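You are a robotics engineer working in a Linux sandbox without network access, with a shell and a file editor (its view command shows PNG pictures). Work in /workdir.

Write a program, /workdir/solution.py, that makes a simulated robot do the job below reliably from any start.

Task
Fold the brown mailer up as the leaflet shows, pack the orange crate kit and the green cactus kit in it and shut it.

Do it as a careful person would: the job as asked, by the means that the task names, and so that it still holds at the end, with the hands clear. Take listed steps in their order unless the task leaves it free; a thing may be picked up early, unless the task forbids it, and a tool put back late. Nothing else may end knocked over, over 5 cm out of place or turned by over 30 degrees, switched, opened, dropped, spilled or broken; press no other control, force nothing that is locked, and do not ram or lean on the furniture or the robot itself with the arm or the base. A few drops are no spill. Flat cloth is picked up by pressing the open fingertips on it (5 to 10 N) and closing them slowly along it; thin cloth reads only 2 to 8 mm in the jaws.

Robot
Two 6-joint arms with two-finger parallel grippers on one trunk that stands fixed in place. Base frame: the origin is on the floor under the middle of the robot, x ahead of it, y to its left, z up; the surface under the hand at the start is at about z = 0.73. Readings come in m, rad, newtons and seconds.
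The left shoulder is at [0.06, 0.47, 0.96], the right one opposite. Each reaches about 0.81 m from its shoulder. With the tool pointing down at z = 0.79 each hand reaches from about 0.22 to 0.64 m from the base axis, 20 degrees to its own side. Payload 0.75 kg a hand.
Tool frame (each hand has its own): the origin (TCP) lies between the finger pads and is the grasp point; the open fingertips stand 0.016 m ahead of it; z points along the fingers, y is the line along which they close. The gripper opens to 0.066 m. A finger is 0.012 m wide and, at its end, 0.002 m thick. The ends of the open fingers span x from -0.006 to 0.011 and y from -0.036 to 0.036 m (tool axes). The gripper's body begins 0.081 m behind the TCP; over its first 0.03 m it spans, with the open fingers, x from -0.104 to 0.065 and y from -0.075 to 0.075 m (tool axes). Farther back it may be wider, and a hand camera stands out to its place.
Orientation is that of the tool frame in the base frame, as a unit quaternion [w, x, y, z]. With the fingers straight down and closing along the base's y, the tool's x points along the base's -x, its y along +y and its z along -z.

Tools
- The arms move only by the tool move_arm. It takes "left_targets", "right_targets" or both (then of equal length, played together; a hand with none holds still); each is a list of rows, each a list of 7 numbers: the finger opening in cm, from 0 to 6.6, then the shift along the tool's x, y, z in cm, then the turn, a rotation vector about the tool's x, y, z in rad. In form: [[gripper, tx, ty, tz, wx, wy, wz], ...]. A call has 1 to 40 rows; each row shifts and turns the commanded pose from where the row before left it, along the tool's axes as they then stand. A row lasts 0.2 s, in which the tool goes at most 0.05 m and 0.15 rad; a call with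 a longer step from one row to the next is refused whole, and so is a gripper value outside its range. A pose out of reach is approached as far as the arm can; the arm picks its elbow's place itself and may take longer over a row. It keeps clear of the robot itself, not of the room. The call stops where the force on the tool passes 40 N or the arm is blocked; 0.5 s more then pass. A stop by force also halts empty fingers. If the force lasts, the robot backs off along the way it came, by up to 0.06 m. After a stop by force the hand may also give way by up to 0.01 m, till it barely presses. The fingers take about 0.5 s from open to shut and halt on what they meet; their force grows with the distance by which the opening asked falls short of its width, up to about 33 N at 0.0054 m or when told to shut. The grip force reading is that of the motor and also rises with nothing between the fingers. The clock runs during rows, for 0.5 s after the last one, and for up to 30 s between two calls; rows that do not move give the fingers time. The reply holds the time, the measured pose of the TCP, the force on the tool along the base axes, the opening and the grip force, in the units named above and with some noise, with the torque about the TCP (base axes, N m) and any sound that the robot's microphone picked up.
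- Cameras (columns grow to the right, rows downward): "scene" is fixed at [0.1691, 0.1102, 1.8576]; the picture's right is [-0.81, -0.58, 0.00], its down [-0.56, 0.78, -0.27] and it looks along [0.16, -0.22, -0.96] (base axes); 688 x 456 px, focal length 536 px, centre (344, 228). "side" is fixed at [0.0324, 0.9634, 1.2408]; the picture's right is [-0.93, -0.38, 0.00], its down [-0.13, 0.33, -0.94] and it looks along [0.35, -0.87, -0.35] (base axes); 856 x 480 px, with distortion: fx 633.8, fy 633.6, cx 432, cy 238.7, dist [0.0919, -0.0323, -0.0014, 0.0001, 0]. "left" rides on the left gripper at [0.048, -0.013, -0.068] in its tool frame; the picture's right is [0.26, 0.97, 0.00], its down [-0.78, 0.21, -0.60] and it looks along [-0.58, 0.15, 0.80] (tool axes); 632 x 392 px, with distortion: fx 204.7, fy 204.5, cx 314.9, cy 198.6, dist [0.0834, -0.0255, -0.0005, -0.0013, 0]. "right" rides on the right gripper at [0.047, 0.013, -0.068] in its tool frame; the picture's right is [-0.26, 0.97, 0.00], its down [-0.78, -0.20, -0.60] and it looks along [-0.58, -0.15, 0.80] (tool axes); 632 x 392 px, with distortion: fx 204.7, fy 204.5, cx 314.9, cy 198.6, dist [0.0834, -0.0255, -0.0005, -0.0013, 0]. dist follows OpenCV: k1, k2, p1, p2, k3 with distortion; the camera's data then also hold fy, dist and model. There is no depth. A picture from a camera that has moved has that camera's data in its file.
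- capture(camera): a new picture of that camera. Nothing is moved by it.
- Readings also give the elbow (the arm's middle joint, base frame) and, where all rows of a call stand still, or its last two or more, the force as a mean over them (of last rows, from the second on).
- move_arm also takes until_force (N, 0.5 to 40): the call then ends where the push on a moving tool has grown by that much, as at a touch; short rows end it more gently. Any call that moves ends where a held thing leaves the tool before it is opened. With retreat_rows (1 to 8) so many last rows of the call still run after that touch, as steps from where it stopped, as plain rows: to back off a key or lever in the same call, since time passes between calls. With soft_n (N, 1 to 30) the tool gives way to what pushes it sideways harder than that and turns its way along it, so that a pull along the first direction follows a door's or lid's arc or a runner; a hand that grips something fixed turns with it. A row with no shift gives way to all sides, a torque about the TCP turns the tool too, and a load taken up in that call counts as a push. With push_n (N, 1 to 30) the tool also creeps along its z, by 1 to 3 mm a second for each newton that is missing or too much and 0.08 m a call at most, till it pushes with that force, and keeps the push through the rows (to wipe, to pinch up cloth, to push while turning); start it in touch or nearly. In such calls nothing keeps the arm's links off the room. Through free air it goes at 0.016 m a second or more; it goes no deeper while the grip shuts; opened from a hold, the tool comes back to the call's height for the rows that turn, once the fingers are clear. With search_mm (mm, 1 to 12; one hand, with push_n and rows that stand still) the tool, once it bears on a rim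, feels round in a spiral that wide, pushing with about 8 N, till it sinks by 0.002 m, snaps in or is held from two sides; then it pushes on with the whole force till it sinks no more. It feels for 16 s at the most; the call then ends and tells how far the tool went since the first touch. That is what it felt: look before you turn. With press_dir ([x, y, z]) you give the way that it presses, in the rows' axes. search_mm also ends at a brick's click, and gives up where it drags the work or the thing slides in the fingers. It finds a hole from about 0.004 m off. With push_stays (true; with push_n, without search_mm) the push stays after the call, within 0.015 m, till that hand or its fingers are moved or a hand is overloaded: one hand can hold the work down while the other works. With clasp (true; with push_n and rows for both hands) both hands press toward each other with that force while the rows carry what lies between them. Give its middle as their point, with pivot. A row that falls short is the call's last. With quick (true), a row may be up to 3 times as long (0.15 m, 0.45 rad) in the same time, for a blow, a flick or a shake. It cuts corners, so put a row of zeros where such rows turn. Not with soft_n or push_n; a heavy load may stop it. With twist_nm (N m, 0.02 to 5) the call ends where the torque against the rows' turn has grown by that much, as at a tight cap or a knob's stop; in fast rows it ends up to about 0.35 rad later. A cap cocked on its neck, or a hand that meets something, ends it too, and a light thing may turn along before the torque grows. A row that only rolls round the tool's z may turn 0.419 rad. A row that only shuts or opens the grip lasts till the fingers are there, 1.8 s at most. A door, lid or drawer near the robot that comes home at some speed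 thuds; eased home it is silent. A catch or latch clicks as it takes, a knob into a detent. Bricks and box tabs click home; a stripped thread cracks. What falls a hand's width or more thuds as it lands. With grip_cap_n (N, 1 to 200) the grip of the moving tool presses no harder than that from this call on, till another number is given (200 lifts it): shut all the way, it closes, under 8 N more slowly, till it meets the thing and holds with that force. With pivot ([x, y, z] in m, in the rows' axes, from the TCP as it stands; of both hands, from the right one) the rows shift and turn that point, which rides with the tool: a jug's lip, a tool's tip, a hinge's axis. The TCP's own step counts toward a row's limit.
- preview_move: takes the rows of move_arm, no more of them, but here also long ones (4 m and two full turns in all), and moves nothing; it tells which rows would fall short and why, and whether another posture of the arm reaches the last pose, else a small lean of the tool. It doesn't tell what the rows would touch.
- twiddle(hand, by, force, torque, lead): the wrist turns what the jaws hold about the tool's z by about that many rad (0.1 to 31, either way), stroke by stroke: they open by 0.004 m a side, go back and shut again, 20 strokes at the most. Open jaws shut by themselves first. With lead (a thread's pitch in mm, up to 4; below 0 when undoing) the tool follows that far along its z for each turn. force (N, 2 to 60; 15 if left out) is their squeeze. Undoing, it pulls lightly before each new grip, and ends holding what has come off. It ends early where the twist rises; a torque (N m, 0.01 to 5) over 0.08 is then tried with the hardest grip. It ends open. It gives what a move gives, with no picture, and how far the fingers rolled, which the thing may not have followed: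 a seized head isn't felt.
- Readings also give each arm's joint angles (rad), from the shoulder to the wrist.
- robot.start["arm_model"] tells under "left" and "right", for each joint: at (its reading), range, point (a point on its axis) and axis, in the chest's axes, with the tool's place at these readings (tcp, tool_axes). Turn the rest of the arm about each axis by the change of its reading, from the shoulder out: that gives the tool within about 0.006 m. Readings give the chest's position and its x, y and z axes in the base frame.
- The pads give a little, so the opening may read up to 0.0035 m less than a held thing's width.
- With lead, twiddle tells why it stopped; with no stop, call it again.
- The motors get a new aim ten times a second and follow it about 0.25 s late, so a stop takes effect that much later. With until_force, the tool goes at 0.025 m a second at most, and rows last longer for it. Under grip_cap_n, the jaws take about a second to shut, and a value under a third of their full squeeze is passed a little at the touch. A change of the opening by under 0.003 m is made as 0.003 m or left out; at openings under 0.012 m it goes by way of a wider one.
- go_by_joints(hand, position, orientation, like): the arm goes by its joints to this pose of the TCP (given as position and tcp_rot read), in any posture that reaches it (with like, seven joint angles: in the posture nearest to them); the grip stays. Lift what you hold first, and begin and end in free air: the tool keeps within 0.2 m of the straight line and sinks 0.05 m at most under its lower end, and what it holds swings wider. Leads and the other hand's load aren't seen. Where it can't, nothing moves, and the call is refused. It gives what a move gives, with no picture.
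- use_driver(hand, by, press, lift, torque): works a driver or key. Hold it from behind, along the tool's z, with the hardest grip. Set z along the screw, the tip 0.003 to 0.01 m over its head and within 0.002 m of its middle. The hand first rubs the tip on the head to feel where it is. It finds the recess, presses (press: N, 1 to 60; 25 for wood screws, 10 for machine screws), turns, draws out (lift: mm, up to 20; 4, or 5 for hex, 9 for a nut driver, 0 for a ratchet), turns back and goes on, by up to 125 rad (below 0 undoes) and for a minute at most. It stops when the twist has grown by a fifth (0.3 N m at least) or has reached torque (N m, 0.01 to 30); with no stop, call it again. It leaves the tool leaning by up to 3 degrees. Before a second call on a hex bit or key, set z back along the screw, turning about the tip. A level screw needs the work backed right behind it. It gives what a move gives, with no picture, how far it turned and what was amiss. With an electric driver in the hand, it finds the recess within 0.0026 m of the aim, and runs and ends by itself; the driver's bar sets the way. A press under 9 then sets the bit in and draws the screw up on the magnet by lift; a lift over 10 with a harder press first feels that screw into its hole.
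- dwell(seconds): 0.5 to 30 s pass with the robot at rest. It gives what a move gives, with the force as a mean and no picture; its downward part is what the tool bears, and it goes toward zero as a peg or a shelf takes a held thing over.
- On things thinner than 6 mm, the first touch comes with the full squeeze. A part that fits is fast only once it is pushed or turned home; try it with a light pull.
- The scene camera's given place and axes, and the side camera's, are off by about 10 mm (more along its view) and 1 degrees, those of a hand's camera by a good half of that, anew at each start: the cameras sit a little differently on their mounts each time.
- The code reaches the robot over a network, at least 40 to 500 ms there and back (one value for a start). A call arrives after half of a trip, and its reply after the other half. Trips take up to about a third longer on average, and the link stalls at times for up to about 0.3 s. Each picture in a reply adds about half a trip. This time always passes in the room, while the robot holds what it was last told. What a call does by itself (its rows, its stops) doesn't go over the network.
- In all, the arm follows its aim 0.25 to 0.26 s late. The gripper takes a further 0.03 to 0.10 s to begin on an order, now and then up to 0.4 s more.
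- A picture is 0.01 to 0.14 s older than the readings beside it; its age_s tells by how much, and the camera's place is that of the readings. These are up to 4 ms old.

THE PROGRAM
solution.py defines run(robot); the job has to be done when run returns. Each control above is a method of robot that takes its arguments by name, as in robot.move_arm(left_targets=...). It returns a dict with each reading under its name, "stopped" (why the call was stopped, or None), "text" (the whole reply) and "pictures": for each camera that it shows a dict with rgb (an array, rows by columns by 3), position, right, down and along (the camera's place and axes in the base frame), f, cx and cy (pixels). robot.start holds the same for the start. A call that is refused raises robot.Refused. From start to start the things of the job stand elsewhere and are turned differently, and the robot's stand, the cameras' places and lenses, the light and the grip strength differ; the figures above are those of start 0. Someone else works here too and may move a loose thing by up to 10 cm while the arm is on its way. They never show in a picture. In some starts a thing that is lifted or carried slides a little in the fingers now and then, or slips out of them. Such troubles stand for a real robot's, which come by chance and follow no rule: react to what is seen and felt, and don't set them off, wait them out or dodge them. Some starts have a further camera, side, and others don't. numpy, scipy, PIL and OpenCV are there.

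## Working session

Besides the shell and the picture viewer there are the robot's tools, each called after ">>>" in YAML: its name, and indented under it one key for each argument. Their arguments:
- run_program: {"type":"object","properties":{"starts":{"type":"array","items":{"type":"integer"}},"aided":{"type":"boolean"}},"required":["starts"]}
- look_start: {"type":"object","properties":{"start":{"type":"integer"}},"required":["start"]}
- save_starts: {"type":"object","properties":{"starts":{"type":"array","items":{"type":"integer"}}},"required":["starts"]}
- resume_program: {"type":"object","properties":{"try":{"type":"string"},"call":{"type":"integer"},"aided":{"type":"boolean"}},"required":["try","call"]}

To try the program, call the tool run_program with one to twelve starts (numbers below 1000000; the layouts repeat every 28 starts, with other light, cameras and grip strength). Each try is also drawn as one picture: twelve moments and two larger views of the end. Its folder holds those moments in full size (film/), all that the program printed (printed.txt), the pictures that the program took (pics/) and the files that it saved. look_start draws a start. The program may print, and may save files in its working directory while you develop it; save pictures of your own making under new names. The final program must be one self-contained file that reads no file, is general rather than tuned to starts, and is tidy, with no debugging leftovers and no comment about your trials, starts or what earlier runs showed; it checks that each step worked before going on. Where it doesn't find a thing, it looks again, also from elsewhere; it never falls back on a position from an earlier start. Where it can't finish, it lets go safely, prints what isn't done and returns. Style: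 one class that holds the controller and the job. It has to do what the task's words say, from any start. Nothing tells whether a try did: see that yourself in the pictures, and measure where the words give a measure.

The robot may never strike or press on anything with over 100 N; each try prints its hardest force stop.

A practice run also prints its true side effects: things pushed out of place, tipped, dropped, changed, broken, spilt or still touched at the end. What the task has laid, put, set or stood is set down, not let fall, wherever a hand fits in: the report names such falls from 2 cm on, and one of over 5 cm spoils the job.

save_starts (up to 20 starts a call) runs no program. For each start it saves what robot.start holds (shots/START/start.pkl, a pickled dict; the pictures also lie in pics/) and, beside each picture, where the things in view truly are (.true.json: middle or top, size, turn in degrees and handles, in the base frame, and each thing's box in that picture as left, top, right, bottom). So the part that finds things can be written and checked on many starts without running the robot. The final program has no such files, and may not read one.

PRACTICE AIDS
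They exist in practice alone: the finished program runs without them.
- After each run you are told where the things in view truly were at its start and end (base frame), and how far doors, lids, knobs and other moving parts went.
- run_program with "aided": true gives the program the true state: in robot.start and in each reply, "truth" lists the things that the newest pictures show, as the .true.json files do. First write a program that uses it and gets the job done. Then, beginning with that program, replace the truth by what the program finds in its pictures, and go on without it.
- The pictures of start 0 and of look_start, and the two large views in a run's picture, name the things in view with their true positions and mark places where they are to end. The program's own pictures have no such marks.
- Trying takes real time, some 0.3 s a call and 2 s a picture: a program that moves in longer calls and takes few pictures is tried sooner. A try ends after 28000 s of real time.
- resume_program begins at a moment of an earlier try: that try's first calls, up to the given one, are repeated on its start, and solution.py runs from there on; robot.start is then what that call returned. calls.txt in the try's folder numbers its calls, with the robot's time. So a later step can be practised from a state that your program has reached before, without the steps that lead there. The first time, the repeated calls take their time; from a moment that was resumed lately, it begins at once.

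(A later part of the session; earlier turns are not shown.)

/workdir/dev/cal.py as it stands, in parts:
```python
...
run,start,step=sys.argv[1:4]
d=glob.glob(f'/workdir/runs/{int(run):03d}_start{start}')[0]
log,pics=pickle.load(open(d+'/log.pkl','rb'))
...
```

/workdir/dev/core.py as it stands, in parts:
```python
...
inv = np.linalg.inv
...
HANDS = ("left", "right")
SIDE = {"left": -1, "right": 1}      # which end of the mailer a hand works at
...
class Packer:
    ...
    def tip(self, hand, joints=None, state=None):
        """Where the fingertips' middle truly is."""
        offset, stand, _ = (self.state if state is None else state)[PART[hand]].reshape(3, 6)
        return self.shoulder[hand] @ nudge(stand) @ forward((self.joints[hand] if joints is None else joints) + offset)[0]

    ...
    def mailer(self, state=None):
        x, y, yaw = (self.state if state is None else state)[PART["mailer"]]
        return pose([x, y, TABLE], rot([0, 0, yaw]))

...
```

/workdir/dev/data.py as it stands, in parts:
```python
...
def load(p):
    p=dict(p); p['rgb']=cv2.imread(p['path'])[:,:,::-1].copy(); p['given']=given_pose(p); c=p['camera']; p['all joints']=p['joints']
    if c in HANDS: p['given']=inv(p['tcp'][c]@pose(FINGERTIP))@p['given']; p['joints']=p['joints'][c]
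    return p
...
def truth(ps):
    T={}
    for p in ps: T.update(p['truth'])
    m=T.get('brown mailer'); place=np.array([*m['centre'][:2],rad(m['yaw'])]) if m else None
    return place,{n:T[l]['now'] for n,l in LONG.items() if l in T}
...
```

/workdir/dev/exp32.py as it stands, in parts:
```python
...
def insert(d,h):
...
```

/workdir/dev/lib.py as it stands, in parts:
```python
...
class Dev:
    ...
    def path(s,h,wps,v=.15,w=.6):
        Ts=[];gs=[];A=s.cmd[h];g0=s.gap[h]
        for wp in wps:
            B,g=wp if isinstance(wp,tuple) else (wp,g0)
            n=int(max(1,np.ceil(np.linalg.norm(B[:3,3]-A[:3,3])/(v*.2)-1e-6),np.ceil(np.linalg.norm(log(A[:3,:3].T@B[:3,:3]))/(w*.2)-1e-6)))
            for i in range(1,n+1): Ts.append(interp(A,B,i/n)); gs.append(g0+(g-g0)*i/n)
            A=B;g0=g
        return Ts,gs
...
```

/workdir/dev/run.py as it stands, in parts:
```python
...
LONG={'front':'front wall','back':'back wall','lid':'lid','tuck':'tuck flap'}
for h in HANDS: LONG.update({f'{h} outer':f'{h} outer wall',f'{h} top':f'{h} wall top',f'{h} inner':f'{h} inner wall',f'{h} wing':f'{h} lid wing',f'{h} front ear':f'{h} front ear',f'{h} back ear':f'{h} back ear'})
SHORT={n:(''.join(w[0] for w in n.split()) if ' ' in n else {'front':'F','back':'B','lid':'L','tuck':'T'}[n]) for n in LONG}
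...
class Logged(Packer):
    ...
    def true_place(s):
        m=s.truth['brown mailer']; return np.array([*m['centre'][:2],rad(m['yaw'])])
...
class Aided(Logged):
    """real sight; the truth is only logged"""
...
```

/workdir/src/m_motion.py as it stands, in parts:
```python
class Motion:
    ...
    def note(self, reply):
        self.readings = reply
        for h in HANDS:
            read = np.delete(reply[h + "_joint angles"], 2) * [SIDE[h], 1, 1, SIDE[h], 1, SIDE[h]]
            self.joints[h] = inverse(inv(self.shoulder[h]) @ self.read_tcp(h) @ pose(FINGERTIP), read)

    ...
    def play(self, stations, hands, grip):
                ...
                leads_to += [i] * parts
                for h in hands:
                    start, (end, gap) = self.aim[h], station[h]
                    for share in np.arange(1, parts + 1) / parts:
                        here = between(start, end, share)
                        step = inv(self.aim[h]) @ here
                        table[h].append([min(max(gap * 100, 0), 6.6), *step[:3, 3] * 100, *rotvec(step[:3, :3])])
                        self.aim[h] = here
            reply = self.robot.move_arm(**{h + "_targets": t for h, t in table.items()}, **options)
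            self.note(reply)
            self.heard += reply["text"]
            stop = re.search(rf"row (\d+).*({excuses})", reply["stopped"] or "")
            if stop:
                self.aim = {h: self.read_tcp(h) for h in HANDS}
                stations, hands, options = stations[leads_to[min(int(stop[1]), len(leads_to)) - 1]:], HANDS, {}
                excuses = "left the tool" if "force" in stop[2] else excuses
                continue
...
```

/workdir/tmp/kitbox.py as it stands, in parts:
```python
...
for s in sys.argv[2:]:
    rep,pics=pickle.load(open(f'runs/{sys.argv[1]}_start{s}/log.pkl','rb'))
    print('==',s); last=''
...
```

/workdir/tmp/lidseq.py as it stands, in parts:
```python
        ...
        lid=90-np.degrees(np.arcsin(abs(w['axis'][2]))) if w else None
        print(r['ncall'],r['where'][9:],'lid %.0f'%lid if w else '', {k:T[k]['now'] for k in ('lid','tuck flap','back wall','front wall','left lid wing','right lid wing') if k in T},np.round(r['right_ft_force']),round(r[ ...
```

```bash
cd /workdir; cp -r src src_112; cat dev/DR dev/DRY dev/dry.py dev/geo.py dev/ed.py dev/build.py; cat solution.py
```

```text
#!/bin/bash
# DR layout first last pattern : dry run, only serious lines (or lines matching pattern)
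cd /workdir; dev/DRY $1 $2 $3 2>&1 | grep -E "REACH|LIM|SING|Error|Traceback|line |==|cmd ([0-9]|1[0-3]|-[0-9]+)( |$)|table=-|plate=-${4:+|$4}" | cut -c1-${W:-130}
#!/bin/bash
python3 /workdir/dev/build.py; python3 /workdir/dev/dry.py "$@" 2>&1 | sed -E 's/ [lr].f[+-]\/[a-z]+=[-0-9]+//g' | awk '(NF>4) || /Error|Stop|pulled/' | cut -c1-170
"""dry run of the whole job: python3 dev/dry.py start first last"""
import sys,os,json,glob; sys.path.insert(0,'/workdir/dev')
from geo import *
import traceback
import core; core.match_kit=lambda n,v,a,r:(0,a)
class D(Dry,Packer):
    def grip(s,h,g,cap=200):
        s.goal[h]=(s.goal[h][0],g,s.goal[h][2]); s.heard+='click' if s.clicky else ''
        s.readings[h+'_finger_gap']=g if g else .009 if traceback.extract_stack()[-2].name=="clamp_side" else s.width if cap<50 else .002; return s.readings[h+'_finger_gap']
    clicky=False; width=.009
    def tamp(s,h): s.clicky=True; Packer.tamp(s,h); s.clicky=False
    def look(s,*n): return [None]*3
    def lag(s,h): return 0
    def locate_kit(s,n): s.width=KITS[n][1]; return s.kits[n]
    def find_kit(s,n,h,near): return near
    def packed(s,n): return True
    def take(s,h,n,k,g,a):
        if abs(a[2,2])<.92 or apart(g,a)[1]>.01: print('   pulled',h,n,k[:2,3]*1000,'slope',round(np.degrees(np.arcsin(-g[2,2]))),'end',round(g[1,3]*1000),'askew',round(np.degrees(apart(g,a)[1])))
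        Packer.take(s,h,n,k,g,a)
    def resync(s,h): pass
    def view(s,h): return None
    def slide(s,h,by): s.last=h; return Packer.slide(s,h,by)
    def calibrate(s):
        for l,r in zip(*map(s.viewpoints,HANDS)): s.fly(gap=OPEN,left=l,right=r)
        print('   views',[int((s.viewpoints(h)[0]-s.spot(h,*VIEWS[0],WORK))[1,3]*1000) for h in HANDS],int((s.mailer()-WORK)[1,3]*1000))
        return True
    def find_mailer(s): s.step_aside(*HANDS); return True
    def withdraw(s): raise SystemExit('withdraw')
    def probe(s,t):
        if 'mishap' in t: print(t)
for n in map(int,sys.argv[1].split(',')):
    d=D(R0(n)); d.verbose=bool(os.environ.get('V'))
    T={t['name']:t for f in glob.glob(f'/workdir/shots/{n}/pics/*.true.json') for t in json.load(open(f))['things']}
    m=T['brown mailer']; d.begin(*m['centre'][:2],m['yaw'])
    for k in KITS:
        t=next(t for a,t in T.items() if a.startswith(k)); d.kits[k]=pose([*t['centre'][:2],TABLE],turn(2,t['yaw']-90))
    for i,(what,*step) in enumerate(d.steps()):
        if int(sys.argv[2])<=i<=int(sys.argv[3]):
            r=d.rows; d.attempt(what,*step); print(f'== {n}: {i} {what} {(d.rows-r)*.2:.0f}s')
    if os.environ.get('SHOW'): d.show(*map(int,os.environ['SHOW'].split(',')))
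"""dry run: kinematics and clearances of the job's paths, no simulator"""
import pickle,os
from core import *
import core
from scipy.spatial import cKDTree
np.set_printoptions(precision=1,suppress=True,linewidth=190)
def boxpts(x,y,z,step=8):
    g=[np.linspace(a,b,max(2,int((b-a)/step)+1)) for a,b in(x,y,z)]
    P=np.stack(np.meshgrid(*g),-1).reshape(-1,3)
    return P[np.any([np.isin(P[:,i],(g[i][0],g[i][-1])) for i in range(3)],0)]
def parts(hand,gap):
    out={}
    for s,n in((1,'f+'),(-1,'f-')):
        P=[]
        for d in np.r_[0:30:2,30:98:5]:
            w=4.8+min(d,75)*.31; t=2+min(d,75)*.39
            for u in np.linspace(-1,1,5):
                P+= [(u*w,s*gap*500,-d),(u*max(4.8,w*.45),s*(gap*500+t),-d)]
        out[n]=np.array(P)
    out['rail']=boxpts((-23,17),(-75,75),(-131,-97))
    out['d405']=np.vstack([boxpts((-110,-62),(-22,22),(-166,-100)),boxpts((-62,-20),(-15,15),(-150,-125))])
    out['cam']=boxpts((34,60),np.array((-12,12))+13*SIDE[hand],(-104,-80))
    out['body']=boxpts((-25,25),(-30,30),(-230,-131),12)
    return {k:v/1000 for k,v in out.items()}
def panel_pts(name,step=.003):
    o=np.array(PANELS[name][3],np.float32)/1000; lo,hi=o.min(0),o.max(0)
    G=np.stack(np.meshgrid(*[np.linspace(a,b,int((b-a)/step)+2) for a,b in zip(lo,hi)]),-1).reshape(-1,2)
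    G=G[[cv2.pointPolygonTest(o*1000,tuple(map(float,g*1000)),True)>-.1 for g in G]]
    return np.c_[G,np.full(len(G),.0015)]
PP={n:panel_pts(n) for n in PANELS}; TREES={n:cKDTree(p) for n,p in PP.items()}
def clear(hand,T,gap,M,fold,lim=8,skip=()):
    res={}; F=panel_frames(fold)
    for k,P in parts(hand,gap).items():
        W=apply(T,P)
        if k[0]!='f':
            z=(W[:,2].min()-TABLE)*1000
            if z<lim: res[k,'table']=z
        d=np.hypot(np.maximum(W[:,0]-.18,0),np.maximum(W[:,2]-.835,0)).min()*1000
        if d<lim+5: res[k,'plate']=d
        for n in PANELS:
            if n in skip or (k[0]=='f' and np.allclose(F[n],np.eye(4))): continue
            d=TREES[n].query(apply(inv(M@F[n]),W),distance_upper_bound=.03)[0].min()*1000-1.5
            if d<(lim if k[0]!='f' else lim/2): res[k,n]=d
    return res
def hands_apart(A,B):
    a,b=[np.vstack([apply(T,p) for p in parts(h,g).values()]) for h,(T,g) in zip(HANDS,(A,B))]
    return cKDTree(a).query(b)[0].min()*1000
def draw(items,M,fold,views=((-90,35),(0,10),(-90,90)),size=520,scale=1000,centre=(0,.02,.08)):
    ims=[]; F=panel_frames(fold)
    for az,el in views:
        e=np.array([np.cos(rad(az))*np.cos(rad(el)),np.sin(rad(az))*np.cos(rad(el)),np.sin(rad(el))]); r=np.array([-np.sin(rad(az)),np.cos(rad(az)),0]); u=np.cross(e,r)
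        px=lambda P:np.round(np.c_[(P-centre)@r,-(P-centre)@u]*scale+size/2).astype(np.int32)
        im=np.full((size,size,3),255,np.uint8)
        for n in PANELS: cv2.polylines(im,[px(apply(F[n],corners(n,.0015)))],True,(30,90,160),1,cv2.LINE_AA)
        for h,T,g in items:
            for k,P in parts(h,g).items(): cv2.polylines(im,[cv2.convexHull(px(apply(inv(M)@T,P)))],True,(200,0,0) if h=='left' else (0,130,0),1,cv2.LINE_AA)
        ims.append(im)
    return np.hstack(ims)
class R0:
    class Refused(Exception): pass
    def __init__(s,n): s.start=pickle.load(open(f'/workdir/shots/{n%28}/start.pkl','rb'))
class Dry:
    """mixin: replaces motion and sight"""
    verbose=True
    def begin(s,x,y,yaw): s.state[-3:]=x,y,rad(yaw); s.rows=0; s.n=0; s.cmd={}; s.snaps=[]
    def p(s,*a): print(*a)
    def move(s,speed=.2,spin=.65,rest=0,free=False,**paths):
        import traceback
        extra={k:paths.pop(k) for k in list(paths) if k not in HANDS}
        rows={h:s.sampled(h,p if isinstance(p,list) else [p],speed,spin) for h,p in paths.items()}
        N=max(map(len,rows.values())); s.rows+=N+rest+3; s.n+=1; worst={}; msg=[]; hh=ca=1e3; lo={h:np.full(6,9.) for h in rows}; hi={h:-lo[h] for h in rows}; jump=0
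        for i in range(N):
            for h,r in rows.items():
                s.goal[h]=T,g,f=r[min(i,len(r)-1)]; q=inverse(inv(s.shoulder[h])@T,s.joints[h]); jump=max(jump,np.abs(q-s.joints[h]).max()); s.joints[h]=s.planned[h]=q
                lo[h]=np.minimum(lo[h],q); hi[h]=np.maximum(hi[h],q)
                s.cmd[h]=leaned(s.shoulder[h]@forward(q+GIVE*(forward(q)[1].T@f))[0],s.shoulder[h][:3,3]),g
                for k,d in clear(h,T,g,s.mailer(),s.fold).items(): worst[(h[0],)+k]=min(d,worst.get((h[0],)+k,99))
            hh=min(hh,hands_apart(*[s.goal[h][:2] for h in HANDS]))
            if hh<70 and len(s.cmd)==2: ca=min(ca,hands_apart(*[s.cmd[h] for h in HANDS]))
        for h in rows:
            if lo[h][2]<.55: msg.append(f'{h} REACH q3={lo[h][2]:.2f}')
            if lo[h][4]<.26 and hi[h][4]>-.26: msg.append(f'{h} SING q5={lo[h][4]:.2f}..{hi[h][4]:.2f}')
            if hi[h][1]>1.14: msg.append(f'{h} Q2LIM {hi[h][1]:.2f}')
            if hi[h][4]>2.1 or lo[h][4]<-1.75: msg.append(f'{h} Q5LIM')
            for j in(3,5):
                if max(hi[h][j],-lo[h][j])>2.9: msg.append(f'{h} Q{j+1}LIM {lo[h][j]:.2f}..{hi[h][j]:.2f}')
        if jump>.45: msg.append(f'JUMP {jump:.2f}')
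        if hh<20 or ca<12: msg.append(f'HANDS {hh:.0f} cmd {ca:.0f}')
        st=[f'{f.name}:{f.lineno}' for f in traceback.extract_stack()[:-1] if f.name not in('<module>','run','attempt','fly')][-2:]
        c=' '.join(f"{a}.{b}/{''.join(w[0] for w in n.split()) if ' ' in n else n}={d:.0f}" for (a,b,n),d in worst.items())
        if s.verbose or msg or c: print(s.n,'>'.join(st),''.join(h[0] for h in rows),N,*msg,c)
        s.snaps.append(([(h,*s.goal[h][:2]) for h in HANDS],s.mailer(),dict(s.fold)))
        return True
    def tip(s,hand,joints=None,state=None): return s.shoulder[hand]@forward(s.joints[hand] if joints is None else joints)[0]
    def show(s,*ns,**k): cv2.imwrite('/workdir/tmp/a.png',np.vstack([draw(*s.snaps[n-1],**k) for n in ns]))
def cloud(hand,T,gap,every=3): return np.vstack([apply(T,p[::every]) for p in parts(hand,gap).values()])
def card(M,fold,raised=True):
    F=panel_frames(fold); P=[apply(M@F[n],PP[n][::2]) for n in PANELS if not np.allclose(F[n],np.eye(4))]
    return np.vstack(P) if P else np.zeros((0,3))
def kin_margin(d,h,T):
    q=inverse(inv(d.shoulder[h])@T,np.array([0,0,1.5,0,1.,0]))
    return min((q[2]-.55)*100,(1.15-q[1])*200,(abs(q[4])-.26)*100,(2.1-q[4])*100,(2.9-abs(q[5]))*100,(2.9-abs(q[3]))*100)
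def search_holder(d,h,others,folds,ranges,n=1500,gap=0,top=5,z=3):
    """others: (pose,gap) of the other hand; folds: fold dicts; ranges: x,y,az,slope,roll"""
    o='left' if h=='right' else 'right'; M=d.mailer()
    TH=cKDTree(np.vstack([cloud(o,k[0],k[1]) for k in others])); C=np.vstack([card(M,f) for f in folds]+[np.full((1,3),9.)]); TC=cKDTree(C)
    PS=parts(h,gap); P=np.vstack([p[::3] for p in PS.values()]); B=np.vstack([p[::3] for k,p in PS.items() if k[0]!='f'])
    def score(v):
        T=d.spot(h,(v[0],v[1],z),*v[2:]); k=kin_margin(d,h,T)
        if k<0: return (k,k,0,0,0)
        W=apply(T,P); b=apply(T,B)
        s=(k+15,TH.query(W,distance_upper_bound=.06)[0].min()*1000-8,TC.query(W,distance_upper_bound=.06)[0].min()*1000,min((b[:,2].min()-TABLE)*1000,np.hypot(np.maximum(W[:,0]-.18,0),np.maximum(W[:,2]-.835,0)).min()*1000))
        return (min(s),*s)
    R=np.array(ranges,float); rng=np.random.default_rng(0); V=rng.uniform(R[:,0],R[:,1],(n//2,5)); S=[score(v) for v in V]
    for it in range(10):
        best=np.argsort([-s[0] for s in S])[:12]; N=np.clip(V[rng.choice(best,n//20)]+rng.normal(0,1,(n//20,5))*(R[:,1]-R[:,0])*.06,R[:,0],R[:,1])
        V=np.vstack([V,N]); S+=[score(v) for v in N]
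    shown=[]
    for i in np.argsort([-s[0] for s in S]):
        if all(np.abs((V[i]-u)/(R[:,1]-R[:,0]+1e-6)).max()>.25 for u in shown):
            shown.append(V[i]); print(np.round(V[i]),'min,kin+15,hand-8,card,table',np.round(S[i]))
            if len(shown)>=top: break
def best_orientation(d,h,point,fold,ranges,other=None,touch=(),n=500,gap=0,near=None):
    """orientation with most clearance; fingers may touch the panels in `touch`"""
    M=d.mailer(); F=panel_frames(fold); PS=parts(h,gap)
    def tree(names): return cKDTree(np.vstack([apply(M@F[k],PP[k]) for k in names if not np.allclose(F[k],np.eye(4))]+[np.full((1,3),9.)]))
    TA=tree(PANELS); TF=tree([k for k in PANELS if k not in touch]); TH=cKDTree(cloud(*other)) if other else None
    B=np.vstack([p[::2] for k,p in PS.items() if k[0]!='f']); Fi=np.vstack([p[::2] for k,p in PS.items() if k[0]=='f'])
    def score(v):
        T=d.spot(h,point,*v); k=kin_margin(d,h,T); b=apply(T,B); f=apply(T,Fi)
        s=(k+12,TA.query(b,distance_upper_bound=.05)[0].min()*1000,TF.query(f,distance_upper_bound=.05)[0].min()*1000+12,(b[:,2].min()-TABLE)*1000,TH.query(b,distance_upper_bound=.06)[0].min()*1000-8 if TH else 99)
        return (min(min(s),25)-(0 if near is None else .08*norm(v-near)),*s)
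    R=np.array(ranges,float); rng=np.random.default_rng(0); V=rng.uniform(R[:,0],R[:,1],(n//2,3)); S=[score(v) for v in V]
    for it in range(8):
        best=np.argsort([-s[0] for s in S])[:6]; N=np.clip(V[rng.choice(best,n//16)]+rng.normal(0,1,(n//16,3))*(R[:,1]-R[:,0])*.04,R[:,0],R[:,1])
        V=np.vstack([V,N]); S+=[score(v) for v in N]
    i=np.argmax([s[0] for s in S]); print(np.round(point),np.round(V[i]),'kin+12,body,finger+12,table,hand-8',np.round(S[i][1:])); return V[i]
def sub(p,*pairs):
    p=p if p.startswith('/') else '/workdir/src/'+p; s=open(p).read()
    for a,b in pairs:
        assert s.count(a)==1,(p,a,s.count(a)); s=s.replace(a,b)
    open(p,'w').write(s)
def cut(p,a,b,new):
    p=p if p.startswith('/') else '/workdir/src/'+p; s=open(p).read(); i=s.index(a); j=s.index(b,i+1) if b else len(s)
    open(p,'w').write(s[:i]+new+s[j:])
"""joins src/*.py: the module parts first, then the class parts as one class"""
import glob,re
def text():
    tops,bodies=[],[]
    for f in sorted(glob.glob('/workdir/src/*.py')):
        top,*body=re.split(r'^class \w+:\n',open(f).read(),flags=re.M)
        if top.strip(): tops.append(top.strip('\n'))
        bodies+=[b.strip('\n') for b in body]
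    return '\n\n\n'.join(tops)+'\n\n\nclass Packer:\n    """The controller of the two arms, and the job."""\n\n'+'\n\n'.join(bodies)+'\n'
if __name__=='__main__': open('/workdir/dev/core.py','w').write(text())
import sys; sys.path.insert(0,'/workdir/dev')
from run import *
def run(robot):
    Aided(robot).main()
```

```bash
cd /workdir; python3 - <<'E'
import json,glob
for n in range(28):
    T={t['name']:t for f in glob.glob(f'/workdir/shots/{n}/pics/*.true.json') for t in json.load(open(f))['things']}
    o=[(round(t['centre'][1],3),round(t['centre'][0],3),k[:14],t.get('size'),t.get('foot_top_z')) for k,t in T.items() if 'centre' in t and 'mailer' not in k and ' kit' not in k and t['centre'][0]<.62]
    o.sort(); print(n,[(a,b,c) for a,b,c,*_ in o[:3]] if n not in (14,) else o[:9])
E
```

```text
0 [(0.4, 0.487, 'bare slate bas'), (0.574, 0.547, 'plant shelf bo')]
1 [(0.215, 0.43, 'pink-potted ca')]
2 []
3 [(0.265, 0.48, 'pink-potted ca'), (0.265, 0.54, 'blue-potted ca'), (0.325, 0.48, 'red-potted cac')]
4 [(0.215, 0.43, 'pink-potted ca')]
5 []
6 [(0.365, 0.48, 'pink-potted ca'), (0.365, 0.54, 'blue-potted ca'), (0.425, 0.48, 'red-potted cac')]
7 [(0.674, 0.547, 'plant shelf bo')]
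8 [(0.265, 0.48, 'pink-potted ca'), (0.265, 0.54, 'blue-potted ca'), (0.325, 0.48, 'red-potted cac')]
9 [(0.624, 0.536, 'plant shelf bo')]
10 [(0.315, 0.48, 'pink-potted ca')]
11 [(0.215, 0.48, 'pink-potted ca')]
12 [(0.574, 0.586, 'plant shelf bo')]
13 []
14 [(0.524, 0.547, 'plant shelf bo', [0.136, 0.03, 0.008], [0.73, 0.738])]
15 [(0.624, 0.597, 'plant shelf bo')]
16 [(0.674, 0.536, 'plant shelf bo')]
17 []
18 [(0.365, 0.48, 'pink-potted ca'), (0.365, 0.54, 'blue-potted ca'), (0.365, 0.6, 'white-potted c')]
19 [(0.315, 0.43, 'pink-potted ca'), (0.315, 0.49, 'blue-potted ca'), (0.315, 0.55, 'white-potted c')]
20 [(0.315, 0.43, 'pink-potted ca'), (0.315, 0.49, 'blue-potted ca'), (0.375, 0.43, 'red-potted cac')]
21 []
22 []
23 [(0.365, 0.48, 'pink-potted ca'), (0.365, 0.54, 'blue-potted ca'), (0.425, 0.48, 'red-potted cac')]
24 [(0.624, 0.586, 'plant shelf bo')]
25 [(0.165, 0.43, 'pink-potted ca'), (0.165, 0.49, 'blue-potted ca'), (0.225, 0.43, 'red-potted cac')]
26 [(0.215, 0.43, 'pink-potted ca')]
27 []
```

```bash
cd /workdir; cat > tmp/rocks.py <<'E'
import sys,glob,pickle; sys.path.insert(0,'/workdir/dev')
from run import *
run=sys.argv[1]
for start in sys.argv[2:]:
    d=glob.glob(f'/workdir/runs/{int(run):03d}_start{start}')[0]
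    log,pics=pickle.load(open(d+'/log.pkl','rb'))
    s=Aided.__new__(Aided); s.__dict__.update(pickle.load(open(sorted(glob.glob(d+'/ck_*'))[-1],'rb'))); s.truth=dict(s.truth)
    I=lambda v:','.join(f'{x:.0f}' for x in v); prev=None; print('==',start)
    for i,r in enumerate(log):
        s.truth.update({t['name'].replace('brown mailer ',''):t for t in r.get('truth',[])})
        if 'brown mailer' not in s.truth: continue
        s.note(r); s.state=r['state'].copy(); s.state[-3:]=s.true_place()+s.gauge; B=inv(s.mailer())
        hs=[h for h in HANDS if h+'_targets' in r['args']]
        if not hs: continue
        h=hs[0]; T=B@s.tip(h); lean=np.degrees(np.arcsin(T[0,2]))*SIDE[h]; skew=np.degrees(np.arcsin(T[1,1]))
        cur=(lean,T[:3,3]*1000,s.truth[h+' wall top']['now'],r[h+'_finger_gap']*1000,s.truth[h+' outer wall']['now'])
        if 'latch>rock' in r['where'] and 'clamp_side' in prev[1]:
            p=prev[0]; print(r['ncall'],h[0],f'lean {p[0]:.1f}>{cur[0]:.1f} skew {skew:.0f} tip {I(p[1])}>{I(cur[1])} top {p[2]:.0f}>{cur[2]:.0f} gap {cur[3]:.1f} o{cur[4]:.1f} tilt',s.truth['brown mailer']['tilt'],'z',s.truth['brown mailer']['foot_top_z'],'F',I(B[:3,:3]@r[h+'_ft_force']),'M',I(100*B[:3,:3]@r[h+'_moment']))
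        prev=cur,r['where']
E
python3 tmp/rocks.py 112 221 205 220 | cut -c1-170
```

```text
== 221Traceback (most recent call last):
  File "/workdir/tmp/rocks.py", line 12, in <module>
    s.note(r); s.state=r['state'].copy(); s.state[-3:]=s.true_place()+s.gauge; B=inv(s.mailer())
                                          ~~~~~~~^^^^^
ValueError: could not broadcast input array from shape (3,) into shape (1,)
```

```bash
cd /workdir; sed -i "s/if 'brown mailer' not in s.truth: continue/if i<5: continue/; s/if 'latch>rock' in r\['where'\] and 'clamp_side' in prev\[1\]:/if 'latch>rock' in r['where'] and prev and 'clamp_side' in prev[1]:/; s/s.truth\[h+' wall top'\]\['now'\]/s.truth.get(h+' wall top',{}).get('now',0)/; s/s.truth\[h+' outer wall'\]\['now'\]/s.truth.get(h+' outer wall',{}).get('now',0)/" tmp/rocks.py; python3 tmp/rocks.py 112 221 205 220 | cut -c1-170
```

```text
== 221
430 r lean -4.4>7.7 skew 1 tip 84,-4,15>86,-3,14 top 68>69 gap 9.8 o90.4 tilt 1 z [0.73, 0.735] F 8,-5,7 M 10,122,-4
437 r lean -3.7>8.4 skew 1 tip 84,-5,27>85,-4,25 top 65>67 gap 10.1 o90.4 tilt 0 z [0.73, 0.733] F 9,-5,9 M -28,117,13
444 r lean -3.6>8.9 skew 2 tip 84,-8,34>85,-8,33 top 61>62 gap 9.8 o90.4 tilt 0 z [0.73, 0.733] F 9,-7,8 M 27,83,-6
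451 r lean -3.6>8.5 skew 2 tip 84,-9,36>85,-9,35 top 60>61 gap 9.5 o90.4 tilt 0 z [0.73, 0.733] F 7,-5,8 M -12,81,-1
458 r lean -3.5>8.9 skew 2 tip 84,-9,42>85,-9,41 top 59>61 gap 9.8 o90.4 tilt 0 z [0.73, 0.733] F 8,-5,11 M -12,62,3
465 r lean -3.4>8.8 skew 2 tip 84,-9,37>85,-9,36 top 60>61 gap 9.8 o90.4 tilt 0 z [0.73, 0.733] F 9,-6,9 M 10,84,14
472 r lean -3.2>9.2 skew 3 tip 84,-11,41>85,-11,40 top 59>61 gap 9.8 o90.4 tilt 0 z [0.73, 0.733] F 6,-5,10 M -26,66,18
479 r lean -2.9>9.3 skew 3 tip 84,-12,36>86,-11,35 top 60>61 gap 9.8 o90.4 tilt 0 z [0.73, 0.733] F 9,-7,11 M 1,73,16
547 r lean -4.1>8.7 skew 2 tip 84,-9,19>85,-10,18 top 61>70 gap 10.6 o90.4 tilt 0 z [0.73, 0.733] F 9,-8,12 M 29,109,4
554 r lean -3.5>8.8 skew 2 tip 84,-11,32>86,-11,31 top 61>73 gap 10.1 o90.4 tilt 0 z [0.73, 0.733] F 8,-8,13 M -7,82,10
561 r lean -2.8>9.7 skew 3 tip 84,-15,41>85,-15,40 top 61>62 gap 10.1 o90.4 tilt 0 z [0.73, 0.733] F 7,-8,14 M -9,55,29
568 r lean -2.6>9.8 skew 4 tip 84,-18,41>85,-18,40 top 62>63 gap 10.1 o90.4 tilt 0 z [0.73, 0.733] F 8,-9,14 M 6,61,51
575 r lean -2.4>10.4 skew 5 tip 83,-21,45>86,-22,44 top 60>61 gap 10.1 o90.4 tilt 0 z [0.73, 0.733] F 7,-9,12 M 11,43,42
582 r lean -1.7>10.5 skew 6 tip 85,-21,40>85,-22,39 top 59>61 gap 10.6 o90.4 tilt 0 z [0.73, 0.733] F 8,-9,14 M 5,68,54
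589 r lean -1.5>10.6 skew 5 tip 83,-26,44>85,-24,43 top 58>60 gap 10.4 o90.4 tilt 0 z [0.73, 0.733] F 8,-9,15 M -13,51,61
596 r lean -1.6>10.9 skew 6 tip 84,-25,40>86,-26,39 top 60>61 gap 11.2 o90.4 tilt 0 z [0.73, 0.733] F 9,-8,13 M 8,66,69
664 r lean -3.9>8.1 skew 1 tip 84,-9,19>86,-10,18 top 60>70 gap 10.1 o90.4 tilt 0 z [0.73, 0.733] F 6,-8,11 M -6,118,10
671 r lean -4.0>8.8 skew 2 tip 84,-9,31>85,-11,30 top 61>74 gap 10.1 o90.4 tilt 0 z [0.73, 0.733] F 6,-8,11 M -2,89,9
678 r lean -3.5>8.4 skew 1 tip 84,-11,40>86,-11,38 top 60>76 gap 9.8 o90.4 tilt 0 z [0.73, 0.733] F 5,-8,11 M -7,59,8
685 r lean -3.2>8.7 skew 1 tip 84,-14,40>85,-12,39 top 62>78 gap 10.1 o90.4 tilt 0 z [0.73, 0.733] F 5,-8,12 M -1,67,17
692 r lean -3.3>8.8 skew 2 tip 84,-13,46>85,-13,45 top 60>76 gap 9.8 o90.4 tilt 0 z [0.73, 0.733] F 6,-7,12 M 6,44,20
699 r lean -2.8>9.6 skew 3 tip 84,-14,42>85,-14,41 top 61>78 gap 10.1 o90.4 tilt 0 z [0.73, 0.733] F 5,-8,13 M -13,51,22
706 r lean -2.6>9.4 skew 3 tip 84,-17,46>85,-17,45 top 61>79 gap 10.1 o90.4 tilt 0 z [0.73, 0.733] F 6,-8,12 M 9,43,30
713 r lean -2.6>9.1 skew 3 tip 84,-16,40>85,-15,39 top 73>80 gap 10.1 o90.4 tilt 0 z [0.73, 0.733] F 6,-8,12 M 20,63,34
784 l lean -4.5>7.4 skew -1 tip -83,-7,24>-85,-7,22 top 70>79 gap 9.8 o90.4 tilt 0 z [0.73, 0.733] F -13,-8,9 M 4,-91,2
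791 l lean -5.0>7.3 skew -1 tip -84,-10,33>-85,-10,32 top 79>81 gap 9.8 o90.4 tilt 0 z [0.73, 0.733] F -12,-7,7 M 2,-72,16
== 205
443 r lean -4.9>7.2 skew 1 tip 84,-8,18>85,-7,18 top 65>67 gap 9.4 o90.3 tilt 0 z [0.73, 0.734] F 7,-5,7 M 12,115,-10
450 r lean -5.1>7.3 skew 0 tip 84,-7,28>85,-7,27 top 66>68 gap 9.5 o90.3 tilt 0 z [0.73, 0.733] F 7,-3,8 M -48,120,4
457 r lean -5.0>7.5 skew 1 tip 84,-7,40>85,-7,38 top 64>67 gap 9.4 o90.3 tilt 0 z [0.73, 0.733] F 7,-5,9 M -29,83,-22
464 r lean -4.9>7.6 skew 1 tip 84,-6,40>85,-6,39 top 65>68 gap 9.5 o90.2 tilt 0 z [0.73, 0.733] F 8,-6,10 M -7,74,-25
471 r lean -4.4>7.4 skew 0 tip 85,-6,47>85,-5,45 top 62>66 gap 9.4 o90.4 tilt 0 z [0.73, 0.733] F 6,-5,10 M -6,63,-31
478 r lean -4.9>7.6 skew 1 tip 84,-4,42>85,-5,41 top 74>80 gap 9.7 o90.4 tilt 0 z [0.73, 0.733] F 7,-5,9 M -33,80,-6
549 l lean -4.4>7.5 skew -2 tip -84,-10,21>-84,-10,20 top 75>81 gap 9.7 o90.4 tilt 0 z [0.73, 0.733] F -12,-7,10 M 25,-132,1
== 220
428 r lean -5.0>7.0 skew 0 tip 85,-3,14>86,-1,14 top 61>63 gap 9.7 o90.4 tilt 0 z [0.73, 0.733] F 5,-3,8 M -3,147,-21
435 r lean -4.6>7.7 skew 1 tip 85,-5,29>86,-4,28 top 65>67 gap 9.6 o90.4 tilt 0 z [0.73, 0.733] F 4,-3,12 M -45,93,-12
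442 r lean -4.4>7.8 skew 1 tip 86,-6,38>87,-5,37 top 70>70 gap 9.7 o90.0 tilt 0 z [0.73, 0.733] F 7,-6,12 M 35,71,-25
449 r lean -4.1>7.7 skew 1 tip 85,-5,38>86,-4,37 top 69>72 gap 9.6 o90.4 tilt 0 z [0.73, 0.733] F 5,-4,12 M 6,72,-18
456 r lean -3.8>8.5 skew 2 tip 85,-7,44>85,-7,43 top 68>68 gap 9.6 o90.2 tilt 0 z [0.73, 0.733] F 6,-5,12 M -4,67,-10
463 r lean -3.9>8.0 skew 2 tip 85,-7,39>86,-7,37 top 69>69 gap 9.6 o90.1 tilt 0 z [0.73, 0.733] F 5,-4,12 M 6,74,-9
470 r lean -4.0>8.0 skew 1 tip 85,-9,44>86,-8,43 top 66>67 gap 9.5 o90.3 tilt 0 z [0.73, 0.733] F 5,-4,11 M 19,56,-11
477 r lean -4.0>8.2 skew 2 tip 85,-10,37>86,-9,36 top 65>66 gap 9.6 o90.4 tilt 0 z [0.73, 0.733] F 6,-5,11 M 33,73,-7
```

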